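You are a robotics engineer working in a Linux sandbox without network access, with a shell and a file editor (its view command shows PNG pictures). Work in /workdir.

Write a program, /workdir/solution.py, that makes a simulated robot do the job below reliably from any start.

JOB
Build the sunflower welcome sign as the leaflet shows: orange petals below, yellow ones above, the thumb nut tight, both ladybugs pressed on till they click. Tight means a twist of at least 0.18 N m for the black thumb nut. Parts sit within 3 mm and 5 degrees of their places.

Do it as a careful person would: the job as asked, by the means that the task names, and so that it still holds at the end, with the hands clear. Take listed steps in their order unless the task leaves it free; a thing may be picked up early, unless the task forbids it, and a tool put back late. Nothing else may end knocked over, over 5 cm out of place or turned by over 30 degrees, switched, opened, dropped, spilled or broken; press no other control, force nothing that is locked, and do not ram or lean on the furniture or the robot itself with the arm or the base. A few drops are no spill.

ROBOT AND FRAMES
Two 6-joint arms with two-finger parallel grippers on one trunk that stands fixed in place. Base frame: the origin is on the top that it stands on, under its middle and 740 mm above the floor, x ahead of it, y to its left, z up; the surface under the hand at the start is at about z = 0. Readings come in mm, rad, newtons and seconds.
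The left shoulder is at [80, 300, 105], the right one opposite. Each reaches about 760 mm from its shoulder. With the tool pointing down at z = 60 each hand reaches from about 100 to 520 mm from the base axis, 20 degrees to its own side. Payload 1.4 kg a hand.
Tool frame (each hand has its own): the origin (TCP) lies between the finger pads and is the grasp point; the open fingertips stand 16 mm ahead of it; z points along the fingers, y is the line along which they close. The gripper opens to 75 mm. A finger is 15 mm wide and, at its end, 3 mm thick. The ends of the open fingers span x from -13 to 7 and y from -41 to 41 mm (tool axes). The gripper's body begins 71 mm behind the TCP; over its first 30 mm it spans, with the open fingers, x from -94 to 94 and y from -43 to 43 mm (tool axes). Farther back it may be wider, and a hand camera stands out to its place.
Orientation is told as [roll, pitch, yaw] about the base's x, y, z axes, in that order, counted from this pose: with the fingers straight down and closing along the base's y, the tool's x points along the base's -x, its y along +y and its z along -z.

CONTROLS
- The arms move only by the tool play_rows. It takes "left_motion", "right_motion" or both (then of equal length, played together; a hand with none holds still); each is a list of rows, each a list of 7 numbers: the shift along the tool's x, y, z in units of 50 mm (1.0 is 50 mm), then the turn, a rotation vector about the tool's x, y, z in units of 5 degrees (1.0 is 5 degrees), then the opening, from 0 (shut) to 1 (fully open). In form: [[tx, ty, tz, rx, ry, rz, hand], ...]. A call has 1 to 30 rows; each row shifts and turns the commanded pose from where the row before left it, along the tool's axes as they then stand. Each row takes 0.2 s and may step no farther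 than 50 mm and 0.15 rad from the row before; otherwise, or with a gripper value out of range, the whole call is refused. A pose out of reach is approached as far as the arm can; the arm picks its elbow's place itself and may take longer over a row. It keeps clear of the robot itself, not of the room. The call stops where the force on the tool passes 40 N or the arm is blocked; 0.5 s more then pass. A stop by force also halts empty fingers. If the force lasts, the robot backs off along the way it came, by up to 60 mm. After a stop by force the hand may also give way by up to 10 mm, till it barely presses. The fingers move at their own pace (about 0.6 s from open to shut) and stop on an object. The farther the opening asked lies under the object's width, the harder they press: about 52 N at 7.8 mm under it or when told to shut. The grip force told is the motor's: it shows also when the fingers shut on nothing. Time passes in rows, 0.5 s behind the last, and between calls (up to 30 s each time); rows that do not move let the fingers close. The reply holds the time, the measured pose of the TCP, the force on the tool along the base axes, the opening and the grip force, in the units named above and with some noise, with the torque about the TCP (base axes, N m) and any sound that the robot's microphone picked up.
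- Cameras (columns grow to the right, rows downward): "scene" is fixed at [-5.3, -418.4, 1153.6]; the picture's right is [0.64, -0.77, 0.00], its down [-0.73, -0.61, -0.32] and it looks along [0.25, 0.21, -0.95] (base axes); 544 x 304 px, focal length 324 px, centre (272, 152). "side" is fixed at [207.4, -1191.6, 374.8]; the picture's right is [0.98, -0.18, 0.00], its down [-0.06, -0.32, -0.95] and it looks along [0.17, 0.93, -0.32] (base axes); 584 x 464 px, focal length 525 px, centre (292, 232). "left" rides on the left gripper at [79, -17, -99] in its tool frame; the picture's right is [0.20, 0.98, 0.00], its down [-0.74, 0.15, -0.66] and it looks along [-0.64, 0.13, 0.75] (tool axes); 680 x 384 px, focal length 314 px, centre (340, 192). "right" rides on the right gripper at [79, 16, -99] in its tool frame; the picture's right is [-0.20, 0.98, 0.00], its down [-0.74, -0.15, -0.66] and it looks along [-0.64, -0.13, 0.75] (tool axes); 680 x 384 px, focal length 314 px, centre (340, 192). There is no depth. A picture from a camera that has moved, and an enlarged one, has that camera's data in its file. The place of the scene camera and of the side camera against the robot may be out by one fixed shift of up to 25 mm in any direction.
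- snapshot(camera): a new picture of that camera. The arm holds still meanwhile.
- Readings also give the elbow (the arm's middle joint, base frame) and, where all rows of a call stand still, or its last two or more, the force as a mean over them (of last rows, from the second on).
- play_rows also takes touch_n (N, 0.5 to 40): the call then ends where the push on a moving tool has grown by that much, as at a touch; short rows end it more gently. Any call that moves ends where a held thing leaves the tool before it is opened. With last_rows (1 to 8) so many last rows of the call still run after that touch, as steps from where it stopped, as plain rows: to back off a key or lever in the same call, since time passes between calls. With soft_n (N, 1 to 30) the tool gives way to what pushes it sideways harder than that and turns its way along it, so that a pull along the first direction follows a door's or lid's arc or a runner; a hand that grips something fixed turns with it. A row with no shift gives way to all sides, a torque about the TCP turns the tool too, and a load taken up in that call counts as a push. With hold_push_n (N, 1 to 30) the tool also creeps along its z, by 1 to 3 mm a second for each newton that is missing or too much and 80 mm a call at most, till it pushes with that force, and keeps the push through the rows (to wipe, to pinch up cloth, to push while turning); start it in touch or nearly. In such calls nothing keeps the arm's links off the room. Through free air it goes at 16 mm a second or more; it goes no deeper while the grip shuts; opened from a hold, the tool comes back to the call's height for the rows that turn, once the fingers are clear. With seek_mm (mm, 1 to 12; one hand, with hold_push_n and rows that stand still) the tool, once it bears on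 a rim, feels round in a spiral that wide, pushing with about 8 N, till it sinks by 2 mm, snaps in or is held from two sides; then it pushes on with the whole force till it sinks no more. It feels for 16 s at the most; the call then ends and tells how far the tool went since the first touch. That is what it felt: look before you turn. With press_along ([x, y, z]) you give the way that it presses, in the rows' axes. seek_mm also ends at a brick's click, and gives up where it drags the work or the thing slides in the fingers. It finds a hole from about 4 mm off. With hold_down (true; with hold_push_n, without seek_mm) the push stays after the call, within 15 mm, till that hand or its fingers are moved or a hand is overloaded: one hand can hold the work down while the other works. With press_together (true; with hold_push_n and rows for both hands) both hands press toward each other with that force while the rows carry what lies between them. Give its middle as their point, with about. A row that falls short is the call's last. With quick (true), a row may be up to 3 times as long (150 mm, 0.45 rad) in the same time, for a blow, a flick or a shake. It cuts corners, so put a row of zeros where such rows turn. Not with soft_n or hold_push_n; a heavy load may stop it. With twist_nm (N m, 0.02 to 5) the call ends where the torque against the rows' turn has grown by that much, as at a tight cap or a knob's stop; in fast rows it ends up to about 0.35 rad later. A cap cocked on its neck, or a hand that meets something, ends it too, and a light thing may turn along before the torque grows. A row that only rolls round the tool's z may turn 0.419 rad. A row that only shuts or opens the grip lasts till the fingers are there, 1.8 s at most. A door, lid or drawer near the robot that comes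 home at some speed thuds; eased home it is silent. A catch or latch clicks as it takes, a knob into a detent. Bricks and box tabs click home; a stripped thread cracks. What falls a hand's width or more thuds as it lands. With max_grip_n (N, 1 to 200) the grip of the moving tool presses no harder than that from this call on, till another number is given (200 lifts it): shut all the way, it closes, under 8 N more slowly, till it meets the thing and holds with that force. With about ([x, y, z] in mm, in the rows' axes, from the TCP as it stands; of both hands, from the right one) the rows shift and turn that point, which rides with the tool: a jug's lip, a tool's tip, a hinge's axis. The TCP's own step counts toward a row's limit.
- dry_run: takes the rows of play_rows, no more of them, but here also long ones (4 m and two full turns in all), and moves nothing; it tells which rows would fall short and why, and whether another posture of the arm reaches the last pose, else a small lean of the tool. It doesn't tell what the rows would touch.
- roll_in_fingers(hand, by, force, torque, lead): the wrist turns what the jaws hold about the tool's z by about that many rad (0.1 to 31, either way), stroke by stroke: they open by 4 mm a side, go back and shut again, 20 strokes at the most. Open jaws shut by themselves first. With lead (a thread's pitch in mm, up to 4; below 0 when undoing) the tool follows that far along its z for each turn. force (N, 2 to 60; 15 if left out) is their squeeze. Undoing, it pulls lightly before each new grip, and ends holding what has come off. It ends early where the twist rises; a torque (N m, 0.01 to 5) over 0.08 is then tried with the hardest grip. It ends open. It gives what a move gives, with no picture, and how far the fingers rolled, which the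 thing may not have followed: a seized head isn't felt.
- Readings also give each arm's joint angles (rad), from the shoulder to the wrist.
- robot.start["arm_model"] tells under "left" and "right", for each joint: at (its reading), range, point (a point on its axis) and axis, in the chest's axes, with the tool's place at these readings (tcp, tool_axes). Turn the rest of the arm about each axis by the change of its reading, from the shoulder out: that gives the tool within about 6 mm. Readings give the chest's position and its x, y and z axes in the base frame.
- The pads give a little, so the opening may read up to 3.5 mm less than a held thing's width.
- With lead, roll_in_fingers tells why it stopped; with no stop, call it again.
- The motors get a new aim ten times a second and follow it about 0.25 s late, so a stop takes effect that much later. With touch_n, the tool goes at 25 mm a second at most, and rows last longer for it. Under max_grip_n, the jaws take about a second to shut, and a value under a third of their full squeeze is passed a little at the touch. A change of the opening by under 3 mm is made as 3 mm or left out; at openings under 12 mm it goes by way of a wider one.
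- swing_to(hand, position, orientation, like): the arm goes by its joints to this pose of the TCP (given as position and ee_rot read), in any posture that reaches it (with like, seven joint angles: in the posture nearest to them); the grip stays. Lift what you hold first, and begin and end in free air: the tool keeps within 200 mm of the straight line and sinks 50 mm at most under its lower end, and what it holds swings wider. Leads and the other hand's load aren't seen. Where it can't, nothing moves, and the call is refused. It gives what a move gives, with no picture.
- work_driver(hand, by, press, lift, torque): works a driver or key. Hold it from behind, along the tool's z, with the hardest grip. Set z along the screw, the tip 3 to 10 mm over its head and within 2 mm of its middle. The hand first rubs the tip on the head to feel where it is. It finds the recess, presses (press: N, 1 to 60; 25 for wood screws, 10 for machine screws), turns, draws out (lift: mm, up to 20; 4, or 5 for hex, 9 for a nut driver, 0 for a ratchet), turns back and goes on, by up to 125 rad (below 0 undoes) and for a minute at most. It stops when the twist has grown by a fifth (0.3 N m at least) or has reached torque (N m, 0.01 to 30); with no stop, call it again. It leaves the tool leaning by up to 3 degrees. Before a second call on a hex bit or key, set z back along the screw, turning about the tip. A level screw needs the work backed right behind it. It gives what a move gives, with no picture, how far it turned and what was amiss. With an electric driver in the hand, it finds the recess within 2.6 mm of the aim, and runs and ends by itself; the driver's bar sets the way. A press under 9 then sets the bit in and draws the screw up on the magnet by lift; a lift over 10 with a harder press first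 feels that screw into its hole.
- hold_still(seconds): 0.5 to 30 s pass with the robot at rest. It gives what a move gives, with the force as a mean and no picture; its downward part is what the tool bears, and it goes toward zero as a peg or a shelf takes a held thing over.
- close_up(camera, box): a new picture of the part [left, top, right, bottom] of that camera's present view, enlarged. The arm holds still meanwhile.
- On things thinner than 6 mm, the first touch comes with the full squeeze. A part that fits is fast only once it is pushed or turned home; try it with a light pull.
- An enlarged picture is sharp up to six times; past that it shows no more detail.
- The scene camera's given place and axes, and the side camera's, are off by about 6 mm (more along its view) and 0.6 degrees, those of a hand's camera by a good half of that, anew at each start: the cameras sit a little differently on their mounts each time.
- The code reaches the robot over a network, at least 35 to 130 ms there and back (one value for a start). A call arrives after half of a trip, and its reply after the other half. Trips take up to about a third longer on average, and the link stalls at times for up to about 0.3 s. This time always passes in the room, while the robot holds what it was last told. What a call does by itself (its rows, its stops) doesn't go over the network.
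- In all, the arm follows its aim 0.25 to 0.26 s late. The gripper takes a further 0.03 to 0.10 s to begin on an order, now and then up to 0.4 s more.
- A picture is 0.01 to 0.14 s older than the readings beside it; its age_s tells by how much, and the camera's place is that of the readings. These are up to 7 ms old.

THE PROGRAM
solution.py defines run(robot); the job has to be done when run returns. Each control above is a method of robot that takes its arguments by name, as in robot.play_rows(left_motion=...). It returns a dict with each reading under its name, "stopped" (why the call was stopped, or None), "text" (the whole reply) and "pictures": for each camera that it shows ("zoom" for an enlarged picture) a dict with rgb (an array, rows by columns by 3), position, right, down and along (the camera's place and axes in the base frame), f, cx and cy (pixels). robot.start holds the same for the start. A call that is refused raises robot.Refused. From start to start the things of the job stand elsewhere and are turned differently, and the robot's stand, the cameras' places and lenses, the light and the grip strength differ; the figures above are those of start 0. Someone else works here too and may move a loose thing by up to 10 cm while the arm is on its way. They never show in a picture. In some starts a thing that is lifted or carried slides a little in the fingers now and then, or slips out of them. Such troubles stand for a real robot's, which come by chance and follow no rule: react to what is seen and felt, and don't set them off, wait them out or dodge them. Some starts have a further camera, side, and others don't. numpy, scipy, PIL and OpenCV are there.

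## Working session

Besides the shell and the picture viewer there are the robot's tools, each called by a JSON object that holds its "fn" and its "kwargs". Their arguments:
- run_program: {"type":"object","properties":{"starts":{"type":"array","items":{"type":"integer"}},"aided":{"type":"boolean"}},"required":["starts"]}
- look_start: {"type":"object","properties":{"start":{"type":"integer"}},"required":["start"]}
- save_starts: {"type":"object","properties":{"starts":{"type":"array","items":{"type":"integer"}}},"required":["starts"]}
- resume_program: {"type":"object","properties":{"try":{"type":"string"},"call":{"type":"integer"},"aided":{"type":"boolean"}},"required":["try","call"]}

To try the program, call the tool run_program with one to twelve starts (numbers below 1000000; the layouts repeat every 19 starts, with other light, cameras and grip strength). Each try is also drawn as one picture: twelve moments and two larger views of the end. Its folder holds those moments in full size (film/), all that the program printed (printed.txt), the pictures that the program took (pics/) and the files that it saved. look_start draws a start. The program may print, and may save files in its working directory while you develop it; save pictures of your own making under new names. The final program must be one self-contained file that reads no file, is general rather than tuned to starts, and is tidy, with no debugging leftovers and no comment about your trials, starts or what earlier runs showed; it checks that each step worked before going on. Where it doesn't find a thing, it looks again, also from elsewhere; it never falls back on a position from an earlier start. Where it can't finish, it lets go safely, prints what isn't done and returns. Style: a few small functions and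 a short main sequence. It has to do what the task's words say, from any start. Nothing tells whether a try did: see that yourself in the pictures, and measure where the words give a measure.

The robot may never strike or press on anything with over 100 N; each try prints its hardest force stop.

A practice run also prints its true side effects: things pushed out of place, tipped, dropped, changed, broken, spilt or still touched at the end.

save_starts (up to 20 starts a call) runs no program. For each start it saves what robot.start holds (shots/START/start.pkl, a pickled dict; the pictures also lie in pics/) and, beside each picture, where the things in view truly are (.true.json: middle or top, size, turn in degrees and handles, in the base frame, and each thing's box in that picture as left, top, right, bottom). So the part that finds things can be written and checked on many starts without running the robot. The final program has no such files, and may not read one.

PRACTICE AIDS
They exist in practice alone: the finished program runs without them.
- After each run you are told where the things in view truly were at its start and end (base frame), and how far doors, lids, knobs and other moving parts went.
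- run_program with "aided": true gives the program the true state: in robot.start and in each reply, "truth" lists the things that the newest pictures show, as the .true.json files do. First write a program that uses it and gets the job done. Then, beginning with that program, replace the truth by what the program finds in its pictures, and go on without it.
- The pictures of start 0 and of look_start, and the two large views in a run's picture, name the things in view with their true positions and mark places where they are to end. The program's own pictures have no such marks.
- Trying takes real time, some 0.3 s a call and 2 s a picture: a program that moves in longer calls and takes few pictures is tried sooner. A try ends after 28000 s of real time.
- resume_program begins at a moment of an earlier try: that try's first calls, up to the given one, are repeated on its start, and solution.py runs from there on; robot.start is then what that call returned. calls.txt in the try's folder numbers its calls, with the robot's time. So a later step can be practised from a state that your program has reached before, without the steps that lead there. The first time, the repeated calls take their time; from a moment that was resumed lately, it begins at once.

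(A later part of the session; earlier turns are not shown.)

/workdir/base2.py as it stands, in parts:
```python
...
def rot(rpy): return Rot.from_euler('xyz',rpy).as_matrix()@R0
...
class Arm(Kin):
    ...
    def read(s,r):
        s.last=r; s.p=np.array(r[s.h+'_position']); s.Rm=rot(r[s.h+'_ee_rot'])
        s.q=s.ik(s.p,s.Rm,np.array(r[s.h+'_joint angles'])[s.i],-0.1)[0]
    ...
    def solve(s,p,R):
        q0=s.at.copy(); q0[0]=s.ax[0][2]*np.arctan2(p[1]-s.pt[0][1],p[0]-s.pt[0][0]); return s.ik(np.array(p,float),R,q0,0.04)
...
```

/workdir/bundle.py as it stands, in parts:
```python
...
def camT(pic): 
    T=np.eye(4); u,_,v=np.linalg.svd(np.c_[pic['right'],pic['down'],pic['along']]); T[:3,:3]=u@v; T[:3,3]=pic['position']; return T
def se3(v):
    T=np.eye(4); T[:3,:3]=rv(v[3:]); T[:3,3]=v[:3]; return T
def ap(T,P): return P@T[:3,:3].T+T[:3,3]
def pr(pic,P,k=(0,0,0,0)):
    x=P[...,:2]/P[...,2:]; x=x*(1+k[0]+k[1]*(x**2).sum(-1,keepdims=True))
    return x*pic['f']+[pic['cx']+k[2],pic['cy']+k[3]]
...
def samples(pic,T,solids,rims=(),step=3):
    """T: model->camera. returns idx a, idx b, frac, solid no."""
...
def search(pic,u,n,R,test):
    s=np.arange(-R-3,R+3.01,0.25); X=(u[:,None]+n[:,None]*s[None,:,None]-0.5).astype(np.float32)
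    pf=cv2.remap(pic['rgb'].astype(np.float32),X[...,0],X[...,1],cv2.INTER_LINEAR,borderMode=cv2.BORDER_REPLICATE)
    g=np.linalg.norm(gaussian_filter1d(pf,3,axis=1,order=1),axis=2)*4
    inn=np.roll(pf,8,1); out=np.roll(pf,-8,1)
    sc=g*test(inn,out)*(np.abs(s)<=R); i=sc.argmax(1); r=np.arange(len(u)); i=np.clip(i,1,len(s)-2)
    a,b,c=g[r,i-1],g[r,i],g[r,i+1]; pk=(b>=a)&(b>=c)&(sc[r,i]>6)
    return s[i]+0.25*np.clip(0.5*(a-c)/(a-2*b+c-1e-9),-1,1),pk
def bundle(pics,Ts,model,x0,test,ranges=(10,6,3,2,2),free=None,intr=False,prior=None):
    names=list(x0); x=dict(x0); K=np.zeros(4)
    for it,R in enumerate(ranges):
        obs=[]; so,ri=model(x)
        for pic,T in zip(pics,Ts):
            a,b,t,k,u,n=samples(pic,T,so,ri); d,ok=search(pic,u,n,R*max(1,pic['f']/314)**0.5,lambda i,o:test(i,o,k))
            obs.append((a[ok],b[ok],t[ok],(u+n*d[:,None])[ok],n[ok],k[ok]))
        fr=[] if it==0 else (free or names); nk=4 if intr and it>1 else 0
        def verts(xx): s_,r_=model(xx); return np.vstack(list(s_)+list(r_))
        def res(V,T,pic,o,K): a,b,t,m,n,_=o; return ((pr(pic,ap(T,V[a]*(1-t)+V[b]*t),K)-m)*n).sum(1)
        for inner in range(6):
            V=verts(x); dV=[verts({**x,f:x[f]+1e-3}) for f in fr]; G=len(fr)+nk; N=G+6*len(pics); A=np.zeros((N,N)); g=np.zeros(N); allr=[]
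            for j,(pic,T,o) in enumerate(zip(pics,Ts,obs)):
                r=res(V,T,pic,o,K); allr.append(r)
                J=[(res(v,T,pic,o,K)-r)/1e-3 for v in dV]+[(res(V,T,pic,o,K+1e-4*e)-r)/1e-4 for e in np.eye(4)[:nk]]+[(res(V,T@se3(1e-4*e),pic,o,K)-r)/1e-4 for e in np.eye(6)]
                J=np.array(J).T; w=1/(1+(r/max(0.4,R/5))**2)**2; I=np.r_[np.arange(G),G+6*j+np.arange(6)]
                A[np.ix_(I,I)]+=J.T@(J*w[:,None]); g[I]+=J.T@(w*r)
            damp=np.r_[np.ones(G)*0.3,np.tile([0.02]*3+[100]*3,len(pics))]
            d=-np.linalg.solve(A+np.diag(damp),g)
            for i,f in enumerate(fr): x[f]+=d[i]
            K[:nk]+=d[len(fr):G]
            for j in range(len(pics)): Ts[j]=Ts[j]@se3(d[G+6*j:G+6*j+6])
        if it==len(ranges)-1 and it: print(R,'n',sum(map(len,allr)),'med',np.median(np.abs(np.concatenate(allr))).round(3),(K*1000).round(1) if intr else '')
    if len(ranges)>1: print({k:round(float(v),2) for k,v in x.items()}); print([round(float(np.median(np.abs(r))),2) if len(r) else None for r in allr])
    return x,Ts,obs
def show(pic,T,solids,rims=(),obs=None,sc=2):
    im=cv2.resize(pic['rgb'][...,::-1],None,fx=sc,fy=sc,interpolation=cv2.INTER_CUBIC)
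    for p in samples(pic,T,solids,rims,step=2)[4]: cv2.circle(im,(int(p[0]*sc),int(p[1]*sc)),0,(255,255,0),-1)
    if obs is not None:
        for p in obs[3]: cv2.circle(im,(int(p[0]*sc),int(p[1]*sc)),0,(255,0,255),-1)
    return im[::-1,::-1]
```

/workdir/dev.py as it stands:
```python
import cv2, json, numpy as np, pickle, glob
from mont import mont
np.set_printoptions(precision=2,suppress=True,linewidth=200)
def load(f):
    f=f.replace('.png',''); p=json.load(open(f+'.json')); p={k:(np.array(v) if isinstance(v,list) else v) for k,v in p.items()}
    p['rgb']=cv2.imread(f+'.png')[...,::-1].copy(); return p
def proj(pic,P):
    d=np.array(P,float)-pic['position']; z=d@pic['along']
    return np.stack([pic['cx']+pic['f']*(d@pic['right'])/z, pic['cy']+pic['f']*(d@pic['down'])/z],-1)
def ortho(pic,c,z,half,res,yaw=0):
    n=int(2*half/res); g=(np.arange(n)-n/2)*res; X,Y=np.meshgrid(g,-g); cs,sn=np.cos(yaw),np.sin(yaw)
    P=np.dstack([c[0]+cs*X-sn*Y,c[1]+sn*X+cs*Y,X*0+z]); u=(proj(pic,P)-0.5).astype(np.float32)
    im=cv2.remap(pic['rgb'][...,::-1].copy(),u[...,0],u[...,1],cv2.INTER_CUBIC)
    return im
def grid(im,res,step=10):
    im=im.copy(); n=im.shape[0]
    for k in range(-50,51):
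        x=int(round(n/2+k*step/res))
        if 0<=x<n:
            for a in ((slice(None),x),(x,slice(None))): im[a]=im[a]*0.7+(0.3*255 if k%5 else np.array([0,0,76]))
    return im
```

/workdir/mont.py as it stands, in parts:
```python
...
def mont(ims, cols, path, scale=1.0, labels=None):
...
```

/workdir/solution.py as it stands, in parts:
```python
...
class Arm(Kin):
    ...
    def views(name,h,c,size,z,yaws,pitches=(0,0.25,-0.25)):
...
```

View /workdir/tmp/a.png

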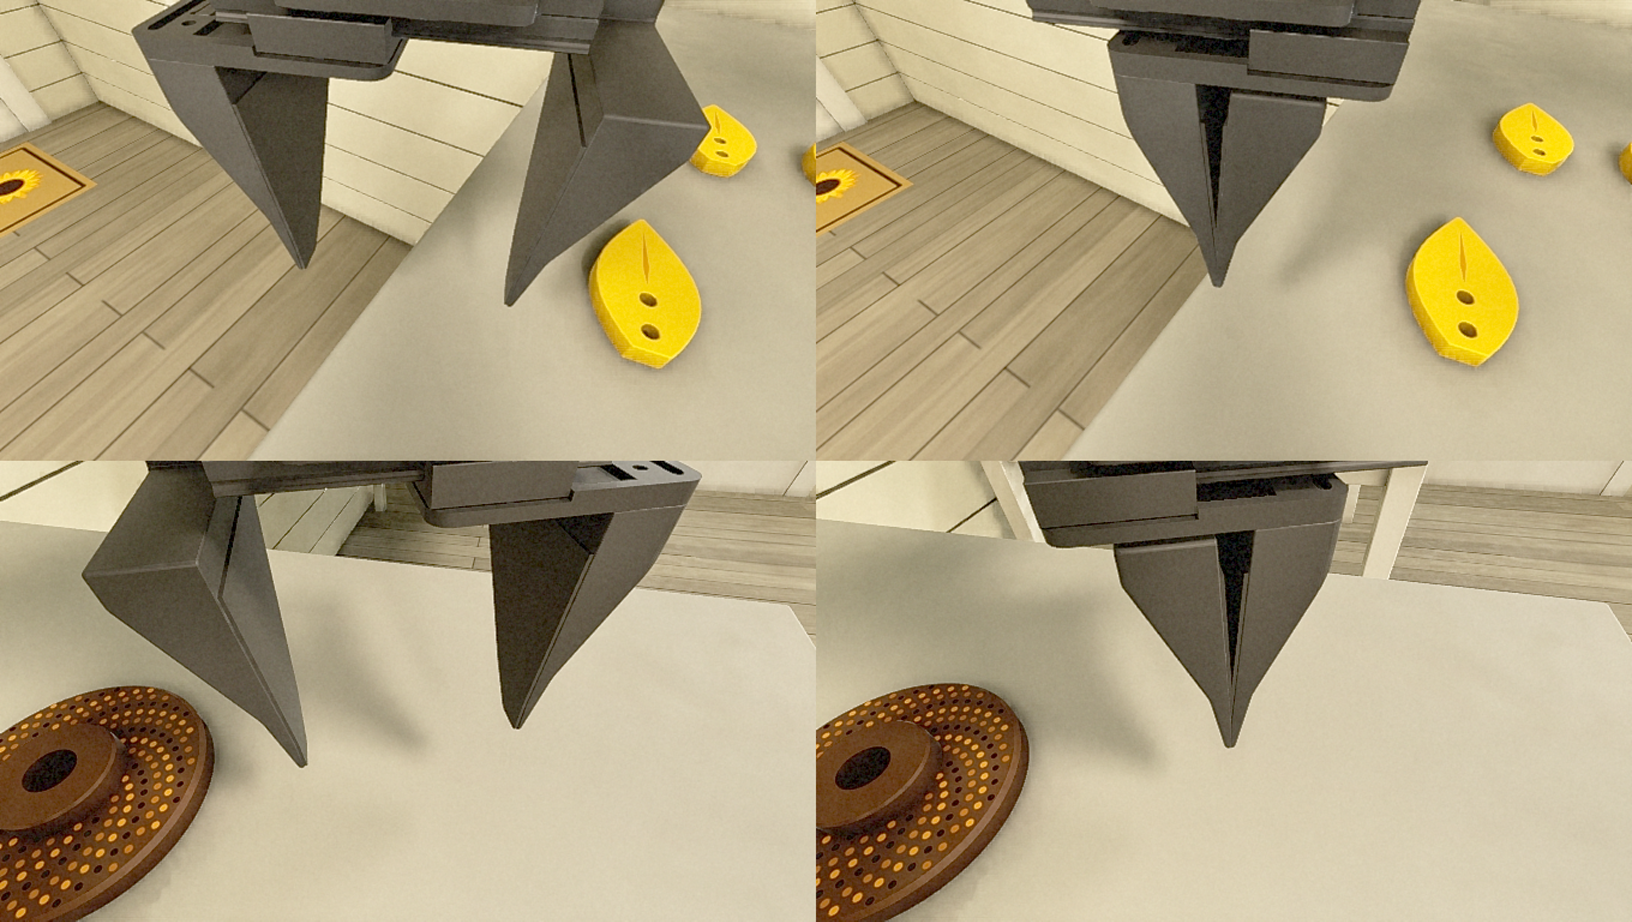

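View /workdir/tmp/b.png

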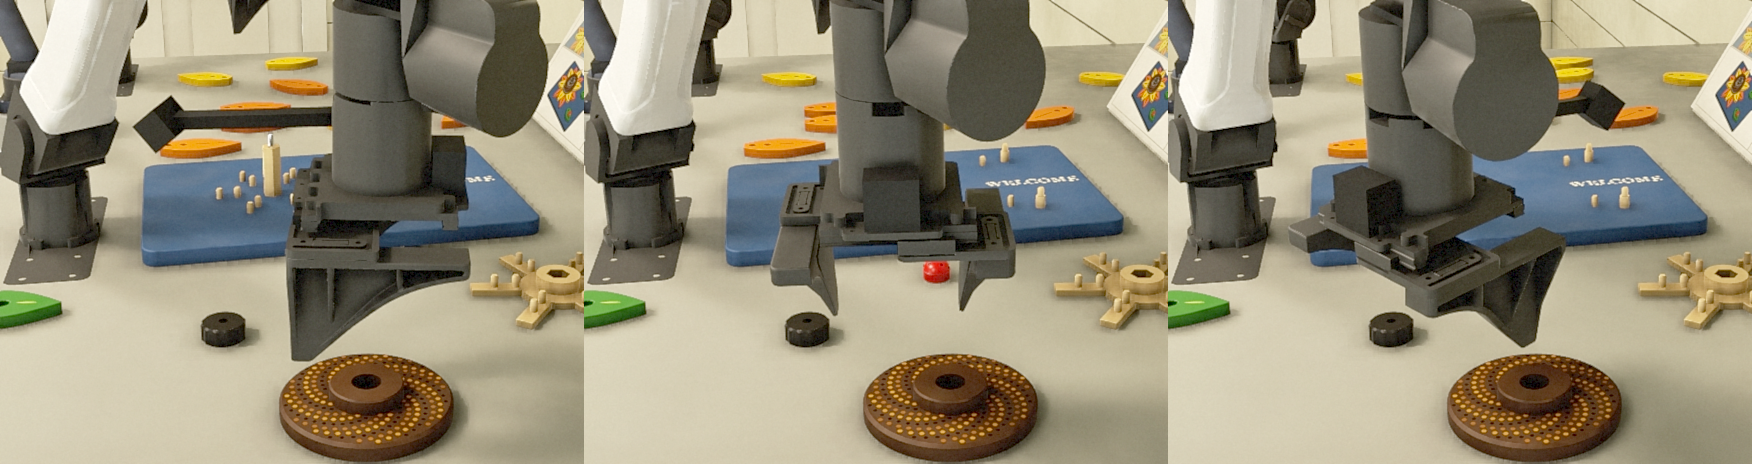

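```bash
cd /workdir; cat > fitfinger.py <<'E'
from bundle import *
def TT(p,R): T=np.eye(4);T[:3,:3]=R;T[:3,3]=p;return T
pics=[];Ts=[];Ws=[]
def add(p,r,h):
    pics.append(p); Ts.append(np.linalg.inv(camT(p))@TT(r[h+'_position'],rot(r[h+'_ee_rot']))); Ws.append(r[h+'_width'])
V=pickle.load(open('runs/013_start0/views.pkl','rb'))
for h in('left','right'):
    for p in V[h]: add(p,p['r'],h)
for i in range(1,19):
    s=pickle.load(open(f'shots/{i}/start.pkl','rb'))
    for h in('left','right'): add(s['pictures'][h],s,h)
T0=[T.copy() for T in Ts]
def model(x,w):
    sec=lambda n,z,s:[[a,s*(w/2+b),z] for a,b in((x['n'+n],x['i'+n]),(x['n'+n],x['o'+n]),(x['f'+n],x['i'+n]),(x['f'+n],x['i'+n]+2))]
    Z={'0':x['z0'],'1':x['z1'],'2':x['z2'],'3':-35}
    return [np.array(sec(a,Z[a],s)+sec(b,Z[b],s)) for s in(1,-1) for a,b in('01','12','23')]
x=dict(z0=16,z1=10,z2=0,n0=5,f0=-3,i0=0,o0=2.5,n1=5,f1=-7,i1=0,o1=3.5,n2=5,f2=-13,i2=0.3,o2=5.5,n3=6,f3=-38,i3=2,o3=21)
test=lambda i,o:(i.max(-1)<85)&(o.max(-1)>i.max(-1)*1.4+12)
free=[k for k in x if k not in('i0',)]
for it,R in enumerate((14,10,8,5,3,2,2,2)):
    obs=[]
    for p,T,w in zip(pics,Ts,Ws):
        so=model(x,w); a,b,t,k,u,n=samples(p,T,so,step=2); Vv=np.vstack(so); d,ok=search(p,u,n,R,test)
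        ok&=(np.abs(Vv[a,2]-Vv[b,2])>1)|(Vv[a,2]>x['z0']-.1)
        obs.append((a[ok],b[ok],t[ok],(u+n*d[:,None])[ok],n[ok]))
    fr=free if it else []
    def res(Vv,T,pic,o): a,b,t,m,n=o; return ((pr(pic,ap(T,Vv[a]*(1-t)+Vv[b]*t))-m)*n).sum(1)
    for inner in range(4):
        G=len(fr);N=G+6*len(pics);A=np.zeros((N,N));g=np.zeros(N);allr=[]
        for j,(p,T,w,o) in enumerate(zip(pics,Ts,Ws,obs)):
            Vv=np.vstack(model(x,w)); r=res(Vv,T,p,o); allr.append(r)
            J=np.array([(res(np.vstack(model({**x,f:x[f]+1e-3},w)),T,p,o)-r)/1e-3 for f in fr]+[(res(Vv,T@se3(1e-4*e),p,o)-r)/1e-4 for e in np.eye(6)]).T
            wt=1/(1+(r/max(.5,R/3))**2)**2; I=np.r_[np.arange(G),G+6*j+np.arange(6)]
            A[np.ix_(I,I)]+=J.T@(J*wt[:,None]); g[I]+=J.T@(wt*r)
            E=np.linalg.inv(T0[j])@T; e=np.r_[E[:3,3],Rot.from_matrix(E[:3,:3]).as_rotvec()]; pw=np.array([1/9]*3+[1/0.004**2]*3)*0.5
            A[I[-6:],I[-6:]]+=pw; g[I[-6:]]+=pw*e
        d=-np.linalg.solve(A+np.diag(np.r_[np.ones(G)*2,np.zeros(N-G)]),g)
        for i,f in enumerate(fr): x[f]+=d[i]
        for j in range(len(pics)): Ts[j]=Ts[j]@se3(d[G+6*j:G+6*j+6])
    print(R,np.median(np.abs(np.concatenate(allr))).round(2),sum(map(len,allr)))
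print({k:round(float(v),1) for k,v in x.items()})
E=np.array([np.r_[e[:3,3],np.degrees(Rot.from_matrix(e[:3,:3]).as_rotvec())] for e in [np.linalg.inv(a)@b for a,b in zip(T0,Ts)]])
print(E[:8]); print('left',E[8::2].mean(0),E[8::2].std(0),'right',E[9::2].mean(0),E[9::2].std(0))
mont([show(pics[i],Ts[i],model(x,Ws[i]),sc=2)[100:620,200:1100] for i in(0,3,4,6)],2,'tmp/a.png',0.9)
E
python3 fitfinger.py
```

```text
14 0.95 12739
10 0.25 12857
8 0.16 13216
5 0.12 13394
3 0.11 13243
2 0.1 13085
2 0.1 13037
2 0.1 12987
{'z0': 14.7, 'z1': 11.8, 'z2': -12.5, 'n0': 6.6, 'f0': -3.1, 'i0': 0.0, 'o0': 2.2, 'n1': 7.4, 'f1': -4.7, 'i1': -0.9, 'o1': 2.4, 'n2': 7.1, 'f2': -27.3, 'i2': 0.2, 'o2': 6.9, 'n3': 7.0, 'f3': -48.3, 'i3': 1.9, 'o3': 16.4}
[[-1.17  1.13  4.28 -0.07  0.12  0.08]
 [-0.52  0.94  2.95  0.07  0.08  0.05]
 [ 1.13  0.85  0.64  0.03 -0.04  0.2 ]
 [-2.99  1.68  5.14 -0.01 -0.11  0.01]
 [ 2.24 -0.59  0.04 -0.02  0.18  0.06]
 [ 3.24 -0.45 -1.26 -0.09  0.19  0.08]
 [ 4.5  -0.31 -3.5  -0.09  0.05 -0.05]
 [ 0.21 -1.18  1.43 -0.09  0.05 -0.01]]
left [-0.92 -0.18 -0.2   0.04 -0.01 -0.05] [2.27 2.38 2.91 0.13 0.19 0.1 ] right [-0.06  1.04 -0.03  0.01  0.   -0.02] [3.49 1.37 4.4  0.17 0.18 0.17]
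```

View /workdir/tmp/a.png

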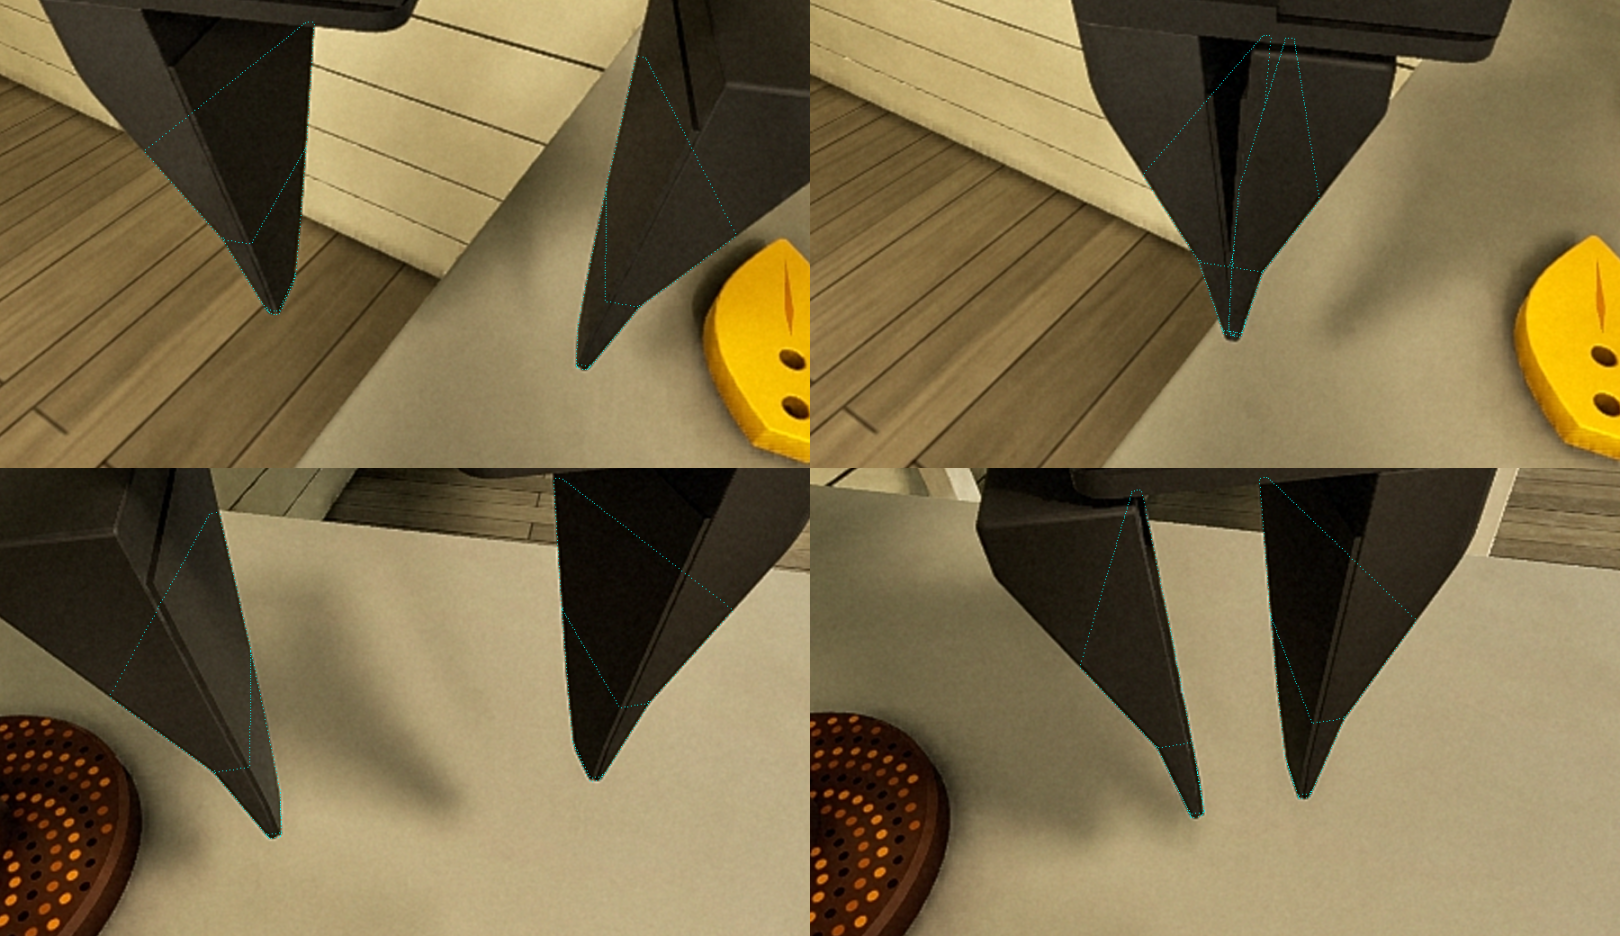

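```bash
cd /workdir; python3 - <<'E'
s=open('fitfinger.py').read()
s=s.replace("free=[k for k in x if k not in('i0',)]","x.update({'z0': 16, 'z1': 13, 'z2': -11.5, 'n0': 6.6, 'f0': -3.1, 'i0': 0.0, 'o0': 2.2, 'n1': 7., 'f1': -4.7, 'i1': 0, 'o1': 2.4, 'n2': 7., 'f2': -27.3, 'i2': 0.2, 'o2': 6.9, 'n3': 7.0, 'f3': -48.3, 'i3': 1.9, 'o3': 16.4});free=[k for k in x if k not in('z0','n1','n2','n3')]")
s=s.replace("I=np.r_[np.arange(G),G+6*j+np.arange(6)]","I=np.r_[np.arange(G),G+6*J_(j)+np.arange(6)]").replace("d[G+6*j:G+6*j+6]","d[G+6*J_(j):G+6*J_(j)+6]").replace("np.zeros(N-G)","np.zeros(N-G)+1e-6").replace("T0=[","J_=lambda j:j if j>7 else j//4*4\nfor j in range(8): Ts[j]=Ts[J_(j)]\nT0=[").replace("(14,10,8,5,3,2,2,2)","(14,10,8,5,3,2,2,2,2,2,2,2)").replace("np.ones(G)*2","np.ones(G)*0.3")
s=s.replace("print(E[:8]);","print(E[[0,4]],[np.round(np.median(np.abs(r)),2) for r in allr[:8]],np.linalg.inv(Ts[4]),np.linalg.inv(T0[4]));").replace("    print(R,np","    if it>9: print(R,np")
open('fitfinger.py','w').write(s)
E
python3 fitfinger.py
```

```text
2 0.1 12747
2 0.1 12483
{'z0': 16.0, 'z1': 14.9, 'z2': -10.7, 'n0': 7.1, 'f0': 4.2, 'i0': 2.3, 'o0': 1.4, 'n1': 7.0, 'f1': -4.6, 'i1': -0.4, 'o1': 2.9, 'n2': 7.0, 'f2': -28.2, 'i2': 0.7, 'o2': 7.4, 'n3': 7.0, 'f3': -50.6, 'i3': 2.4, 'o3': 17.6}
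[[-1.83  1.33  3.32 -0.09  0.11  0.1 ]
 [ 1.61 -0.78 -0.96 -0.    0.18  0.05]] [np.float64(0.1), np.float64(0.11), np.float64(0.15), np.float64(2.01), np.float64(0.08), np.float64(0.1), np.float64(0.16), np.float64(2.02)] [[ -0.2   -0.74  -0.65  78.22]
 [  0.98  -0.15  -0.13  16.94]
 [ -0.    -0.66   0.75 -97.87]
 [  0.     0.     0.     1.  ]] [[ -0.2   -0.74  -0.64  79.5 ]
 [  0.98  -0.15  -0.13  16.23]
 [ -0.    -0.66   0.75 -99.08]
 [  0.     0.     0.     1.  ]]
left [-1.61  0.04 -1.09 -0.   -0.03 -0.04] [2.31 2.41 2.95 0.14 0.19 0.09] right [-0.74  0.83 -0.92  0.05 -0.01 -0.05] [3.53 1.39 4.44 0.18 0.18 0.15]
```

```bash
cd /workdir; ls; ls runs; cat kin.py; cat base2.py
```

```text
an1.py
an2.py
base0.py
base1.py
base2.py
bundle.py
dev.py
fitboard.py
fitfinger.py
fitparts.py
fitparts2.py
kin.py
mont.py
pics
runs
shots
solution.py
start0
tmp
002_start1
003_start0
004_start0
005_start0
006_start0
007_start0
008_start0
009_start0
009_start5
010_start5
011_start5
012_start0
013_start0
import numpy as np, pickle
from scipy.spatial.transform import Rotation as Rot
R0=np.diag([-1.,1,-1])
def rot(rpy): return Rot.from_euler('xyz',rpy).as_matrix()@R0
def rv(v): return Rot.from_rotvec(v).as_matrix()
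class Kin:
    def __init__(s,m,chest):
        s.i=[0,1,3,4,5,6]
        s.at=np.array(m['at'])[s.i]; s.lo,s.hi=np.array(m['range'])[s.i].T
        s.pt=np.array(m['point'])[s.i]+chest; s.ax=np.array(m['axis'])[s.i]; s.ax/=np.linalg.norm(s.ax,axis=1)[:,None]
        s.tcp=np.array(m['tcp'])+chest; u,_,v=np.linalg.svd(np.array(m['tool_axes']).T); s.R=u@v
    def fk(s,q):
        R=np.eye(3); t=np.zeros(3); P=[];A=[]
        for k in range(6):
            P.append(R@s.pt[k]+t); A.append(R@s.ax[k])
            Q=rv(s.ax[k]*(q[k]-s.at[k])); t=t+R@(s.pt[k]-Q@s.pt[k]); R=R@Q
        p=R@s.tcp+t
        return p,R@s.R,np.array(P),np.array(A)
    def ik(s,p,R,q=None,margin=0.0):
        q=s.at.copy() if q is None else np.array(q,float)
        for it in range(60):
            p0,Rq,P,A=s.fk(q)
            e=np.r_[p-p0,200*Rot.from_matrix(R@Rq.T).as_rotvec()]
            if np.linalg.norm(e)<0.05: break
            J=np.vstack([np.cross(A,p0-P).T,200*A.T])
            d=np.linalg.solve(J.T@J+25*np.eye(6),J.T@e)
            q=np.clip(q+d*min(1,0.4/np.abs(d).max()),s.lo+margin,s.hi-margin)
        return q,np.linalg.norm(e)
if __name__=='__main__':
    S=pickle.load(open('shots/0/start.pkl','rb'))
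    k=Kin(S['arm_model']['right'],np.array(S['chest position']))
    for pitch in (0,-0.2,0.2):
      print('pitch',pitch)
      for z in (10,40,80,100,120,140,160,180,220):
        print(z,[x for x in range(100,700,20) if k.ik(np.array([x,-300,z]),rot([0,pitch,0]))[1]<0.5])
import numpy as np, pickle
from scipy.spatial.transform import Rotation as Rot
R0=np.diag([-1.,1,-1])
def rot(rpy): return Rot.from_euler('xyz',rpy).as_matrix()@R0
def rv(v): return Rot.from_rotvec(v).as_matrix()
class Kin:
    def __init__(s,m,chest):
        s.i=[0,1,3,4,5,6]
        s.at=np.array(m['at'])[s.i]; s.lo,s.hi=np.array(m['range'])[s.i].T
        s.pt=np.array(m['point'])[s.i]+chest; s.ax=np.array(m['axis'])[s.i]; s.ax/=np.linalg.norm(s.ax,axis=1)[:,None]
        s.tcp=np.array(m['tcp'])+chest; u,_,v=np.linalg.svd(np.array(m['tool_axes']).T); s.R=u@v
    def fk(s,q):
        R=np.eye(3); t=np.zeros(3); P=[];A=[]
        for k in range(6):
            P.append(R@s.pt[k]+t); A.append(R@s.ax[k])
            Q=rv(s.ax[k]*(q[k]-s.at[k])); t=t+R@(s.pt[k]-Q@s.pt[k]); R=R@Q
        p=R@s.tcp+t
        return p,R@s.R,np.array(P),np.array(A)
    def ik(s,p,R,q=None,margin=0.0):
        q=s.at.copy() if q is None else np.array(q,float)
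        for it in range(60):
            p0,Rq,P,A=s.fk(q)
            e=np.r_[p-p0,200*Rot.from_matrix(R@Rq.T).as_rotvec()]
            if np.linalg.norm(e)<0.01: break
            J=np.vstack([np.cross(A,p0-P).T,200*A.T])
            d=np.linalg.solve(J.T@J+25*np.eye(6),J.T@e)
            q=np.clip(q+d*min(1,0.4/np.abs(d).max()),s.lo+margin,s.hi-margin)
        return q,np.linalg.norm(e)
class Arm(Kin):
    def __init__(s,robot,h):
        super().__init__(robot.start['arm_model'][h],np.array(robot.start['chest position']))
        s.r=robot; s.h=h; s.read(robot.start); s.cmd=s.q.copy(); s.w=1
    def read(s,r):
        s.last=r; s.p=np.array(r[s.h+'_position']); s.Rm=rot(r[s.h+'_ee_rot'])
        s.q=s.ik(s.p,s.Rm,np.array(r[s.h+'_joint angles'])[s.i],-0.1)[0]
    def play(s,qs,**kw):
        rows=[]; p0,Ra=s.fk(s.cmd)[:2]
        for q in qs:
            p,R=s.fk(q)[:2]; rows.append([float(x) for x in[*(Ra.T@(p-p0)/50),*(np.degrees(Rot.from_matrix(Ra.T@R).as_rotvec())/5),s.w]]); p0,Ra=p,R
        for i in range(0,len(rows),30): s.read(s.r.play_rows(**{s.h+'_motion':rows[i:i+30]},**kw))
        s.cmd=np.array(qs[-1]); return s.last
    def line(s,q0,q1,step=0.09):
        n=int(np.ceil(max(np.abs(q1-q0).max()/step,np.abs((q1-q0)[1:4].sum())/step,abs((q1-q0)[0])+abs((q1-q0)[5]) and (abs((q1-q0)[0])+abs((q1-q0)[5]))/step*0.8,1)))
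        return [q0+(q1-q0)*(k+1)/n for k in range(n)]
    def solve(s,p,R):
        q0=s.at.copy(); q0[0]=s.ax[0][2]*np.arctan2(p[1]-s.pt[0][1],p[0]-s.pt[0][0]); return s.ik(np.array(p,float),R,q0,0.04)
    def go(s,p,R,still=1):
        q,e=s.solve(p,R); assert e<1,(p,e); return s.play(s.line(s.cmd,q)+[q]*still)
def proj(pic,P):
    d=np.array(P,float)-pic['position']; z=d@pic['along']
    return np.array([pic['cx']+pic['f']*(d@pic['right'])/z, pic['cy']+pic['f']*(d@pic['down'])/z]),z
def zoom_at(robot,h,pic,P,size):
    u,z=proj(pic,P); hw=np.clip(pic['f']*size/z*680/384/2,57,339); hh=hw*384/680
    u=np.clip(u,[hw,hh],[680-hw,384-hh])
    return robot.close_up(camera=h,box=[int(u[0]-hw),int(u[1]-hh),int(u[0]+hw),int(u[1]+hh)])
```

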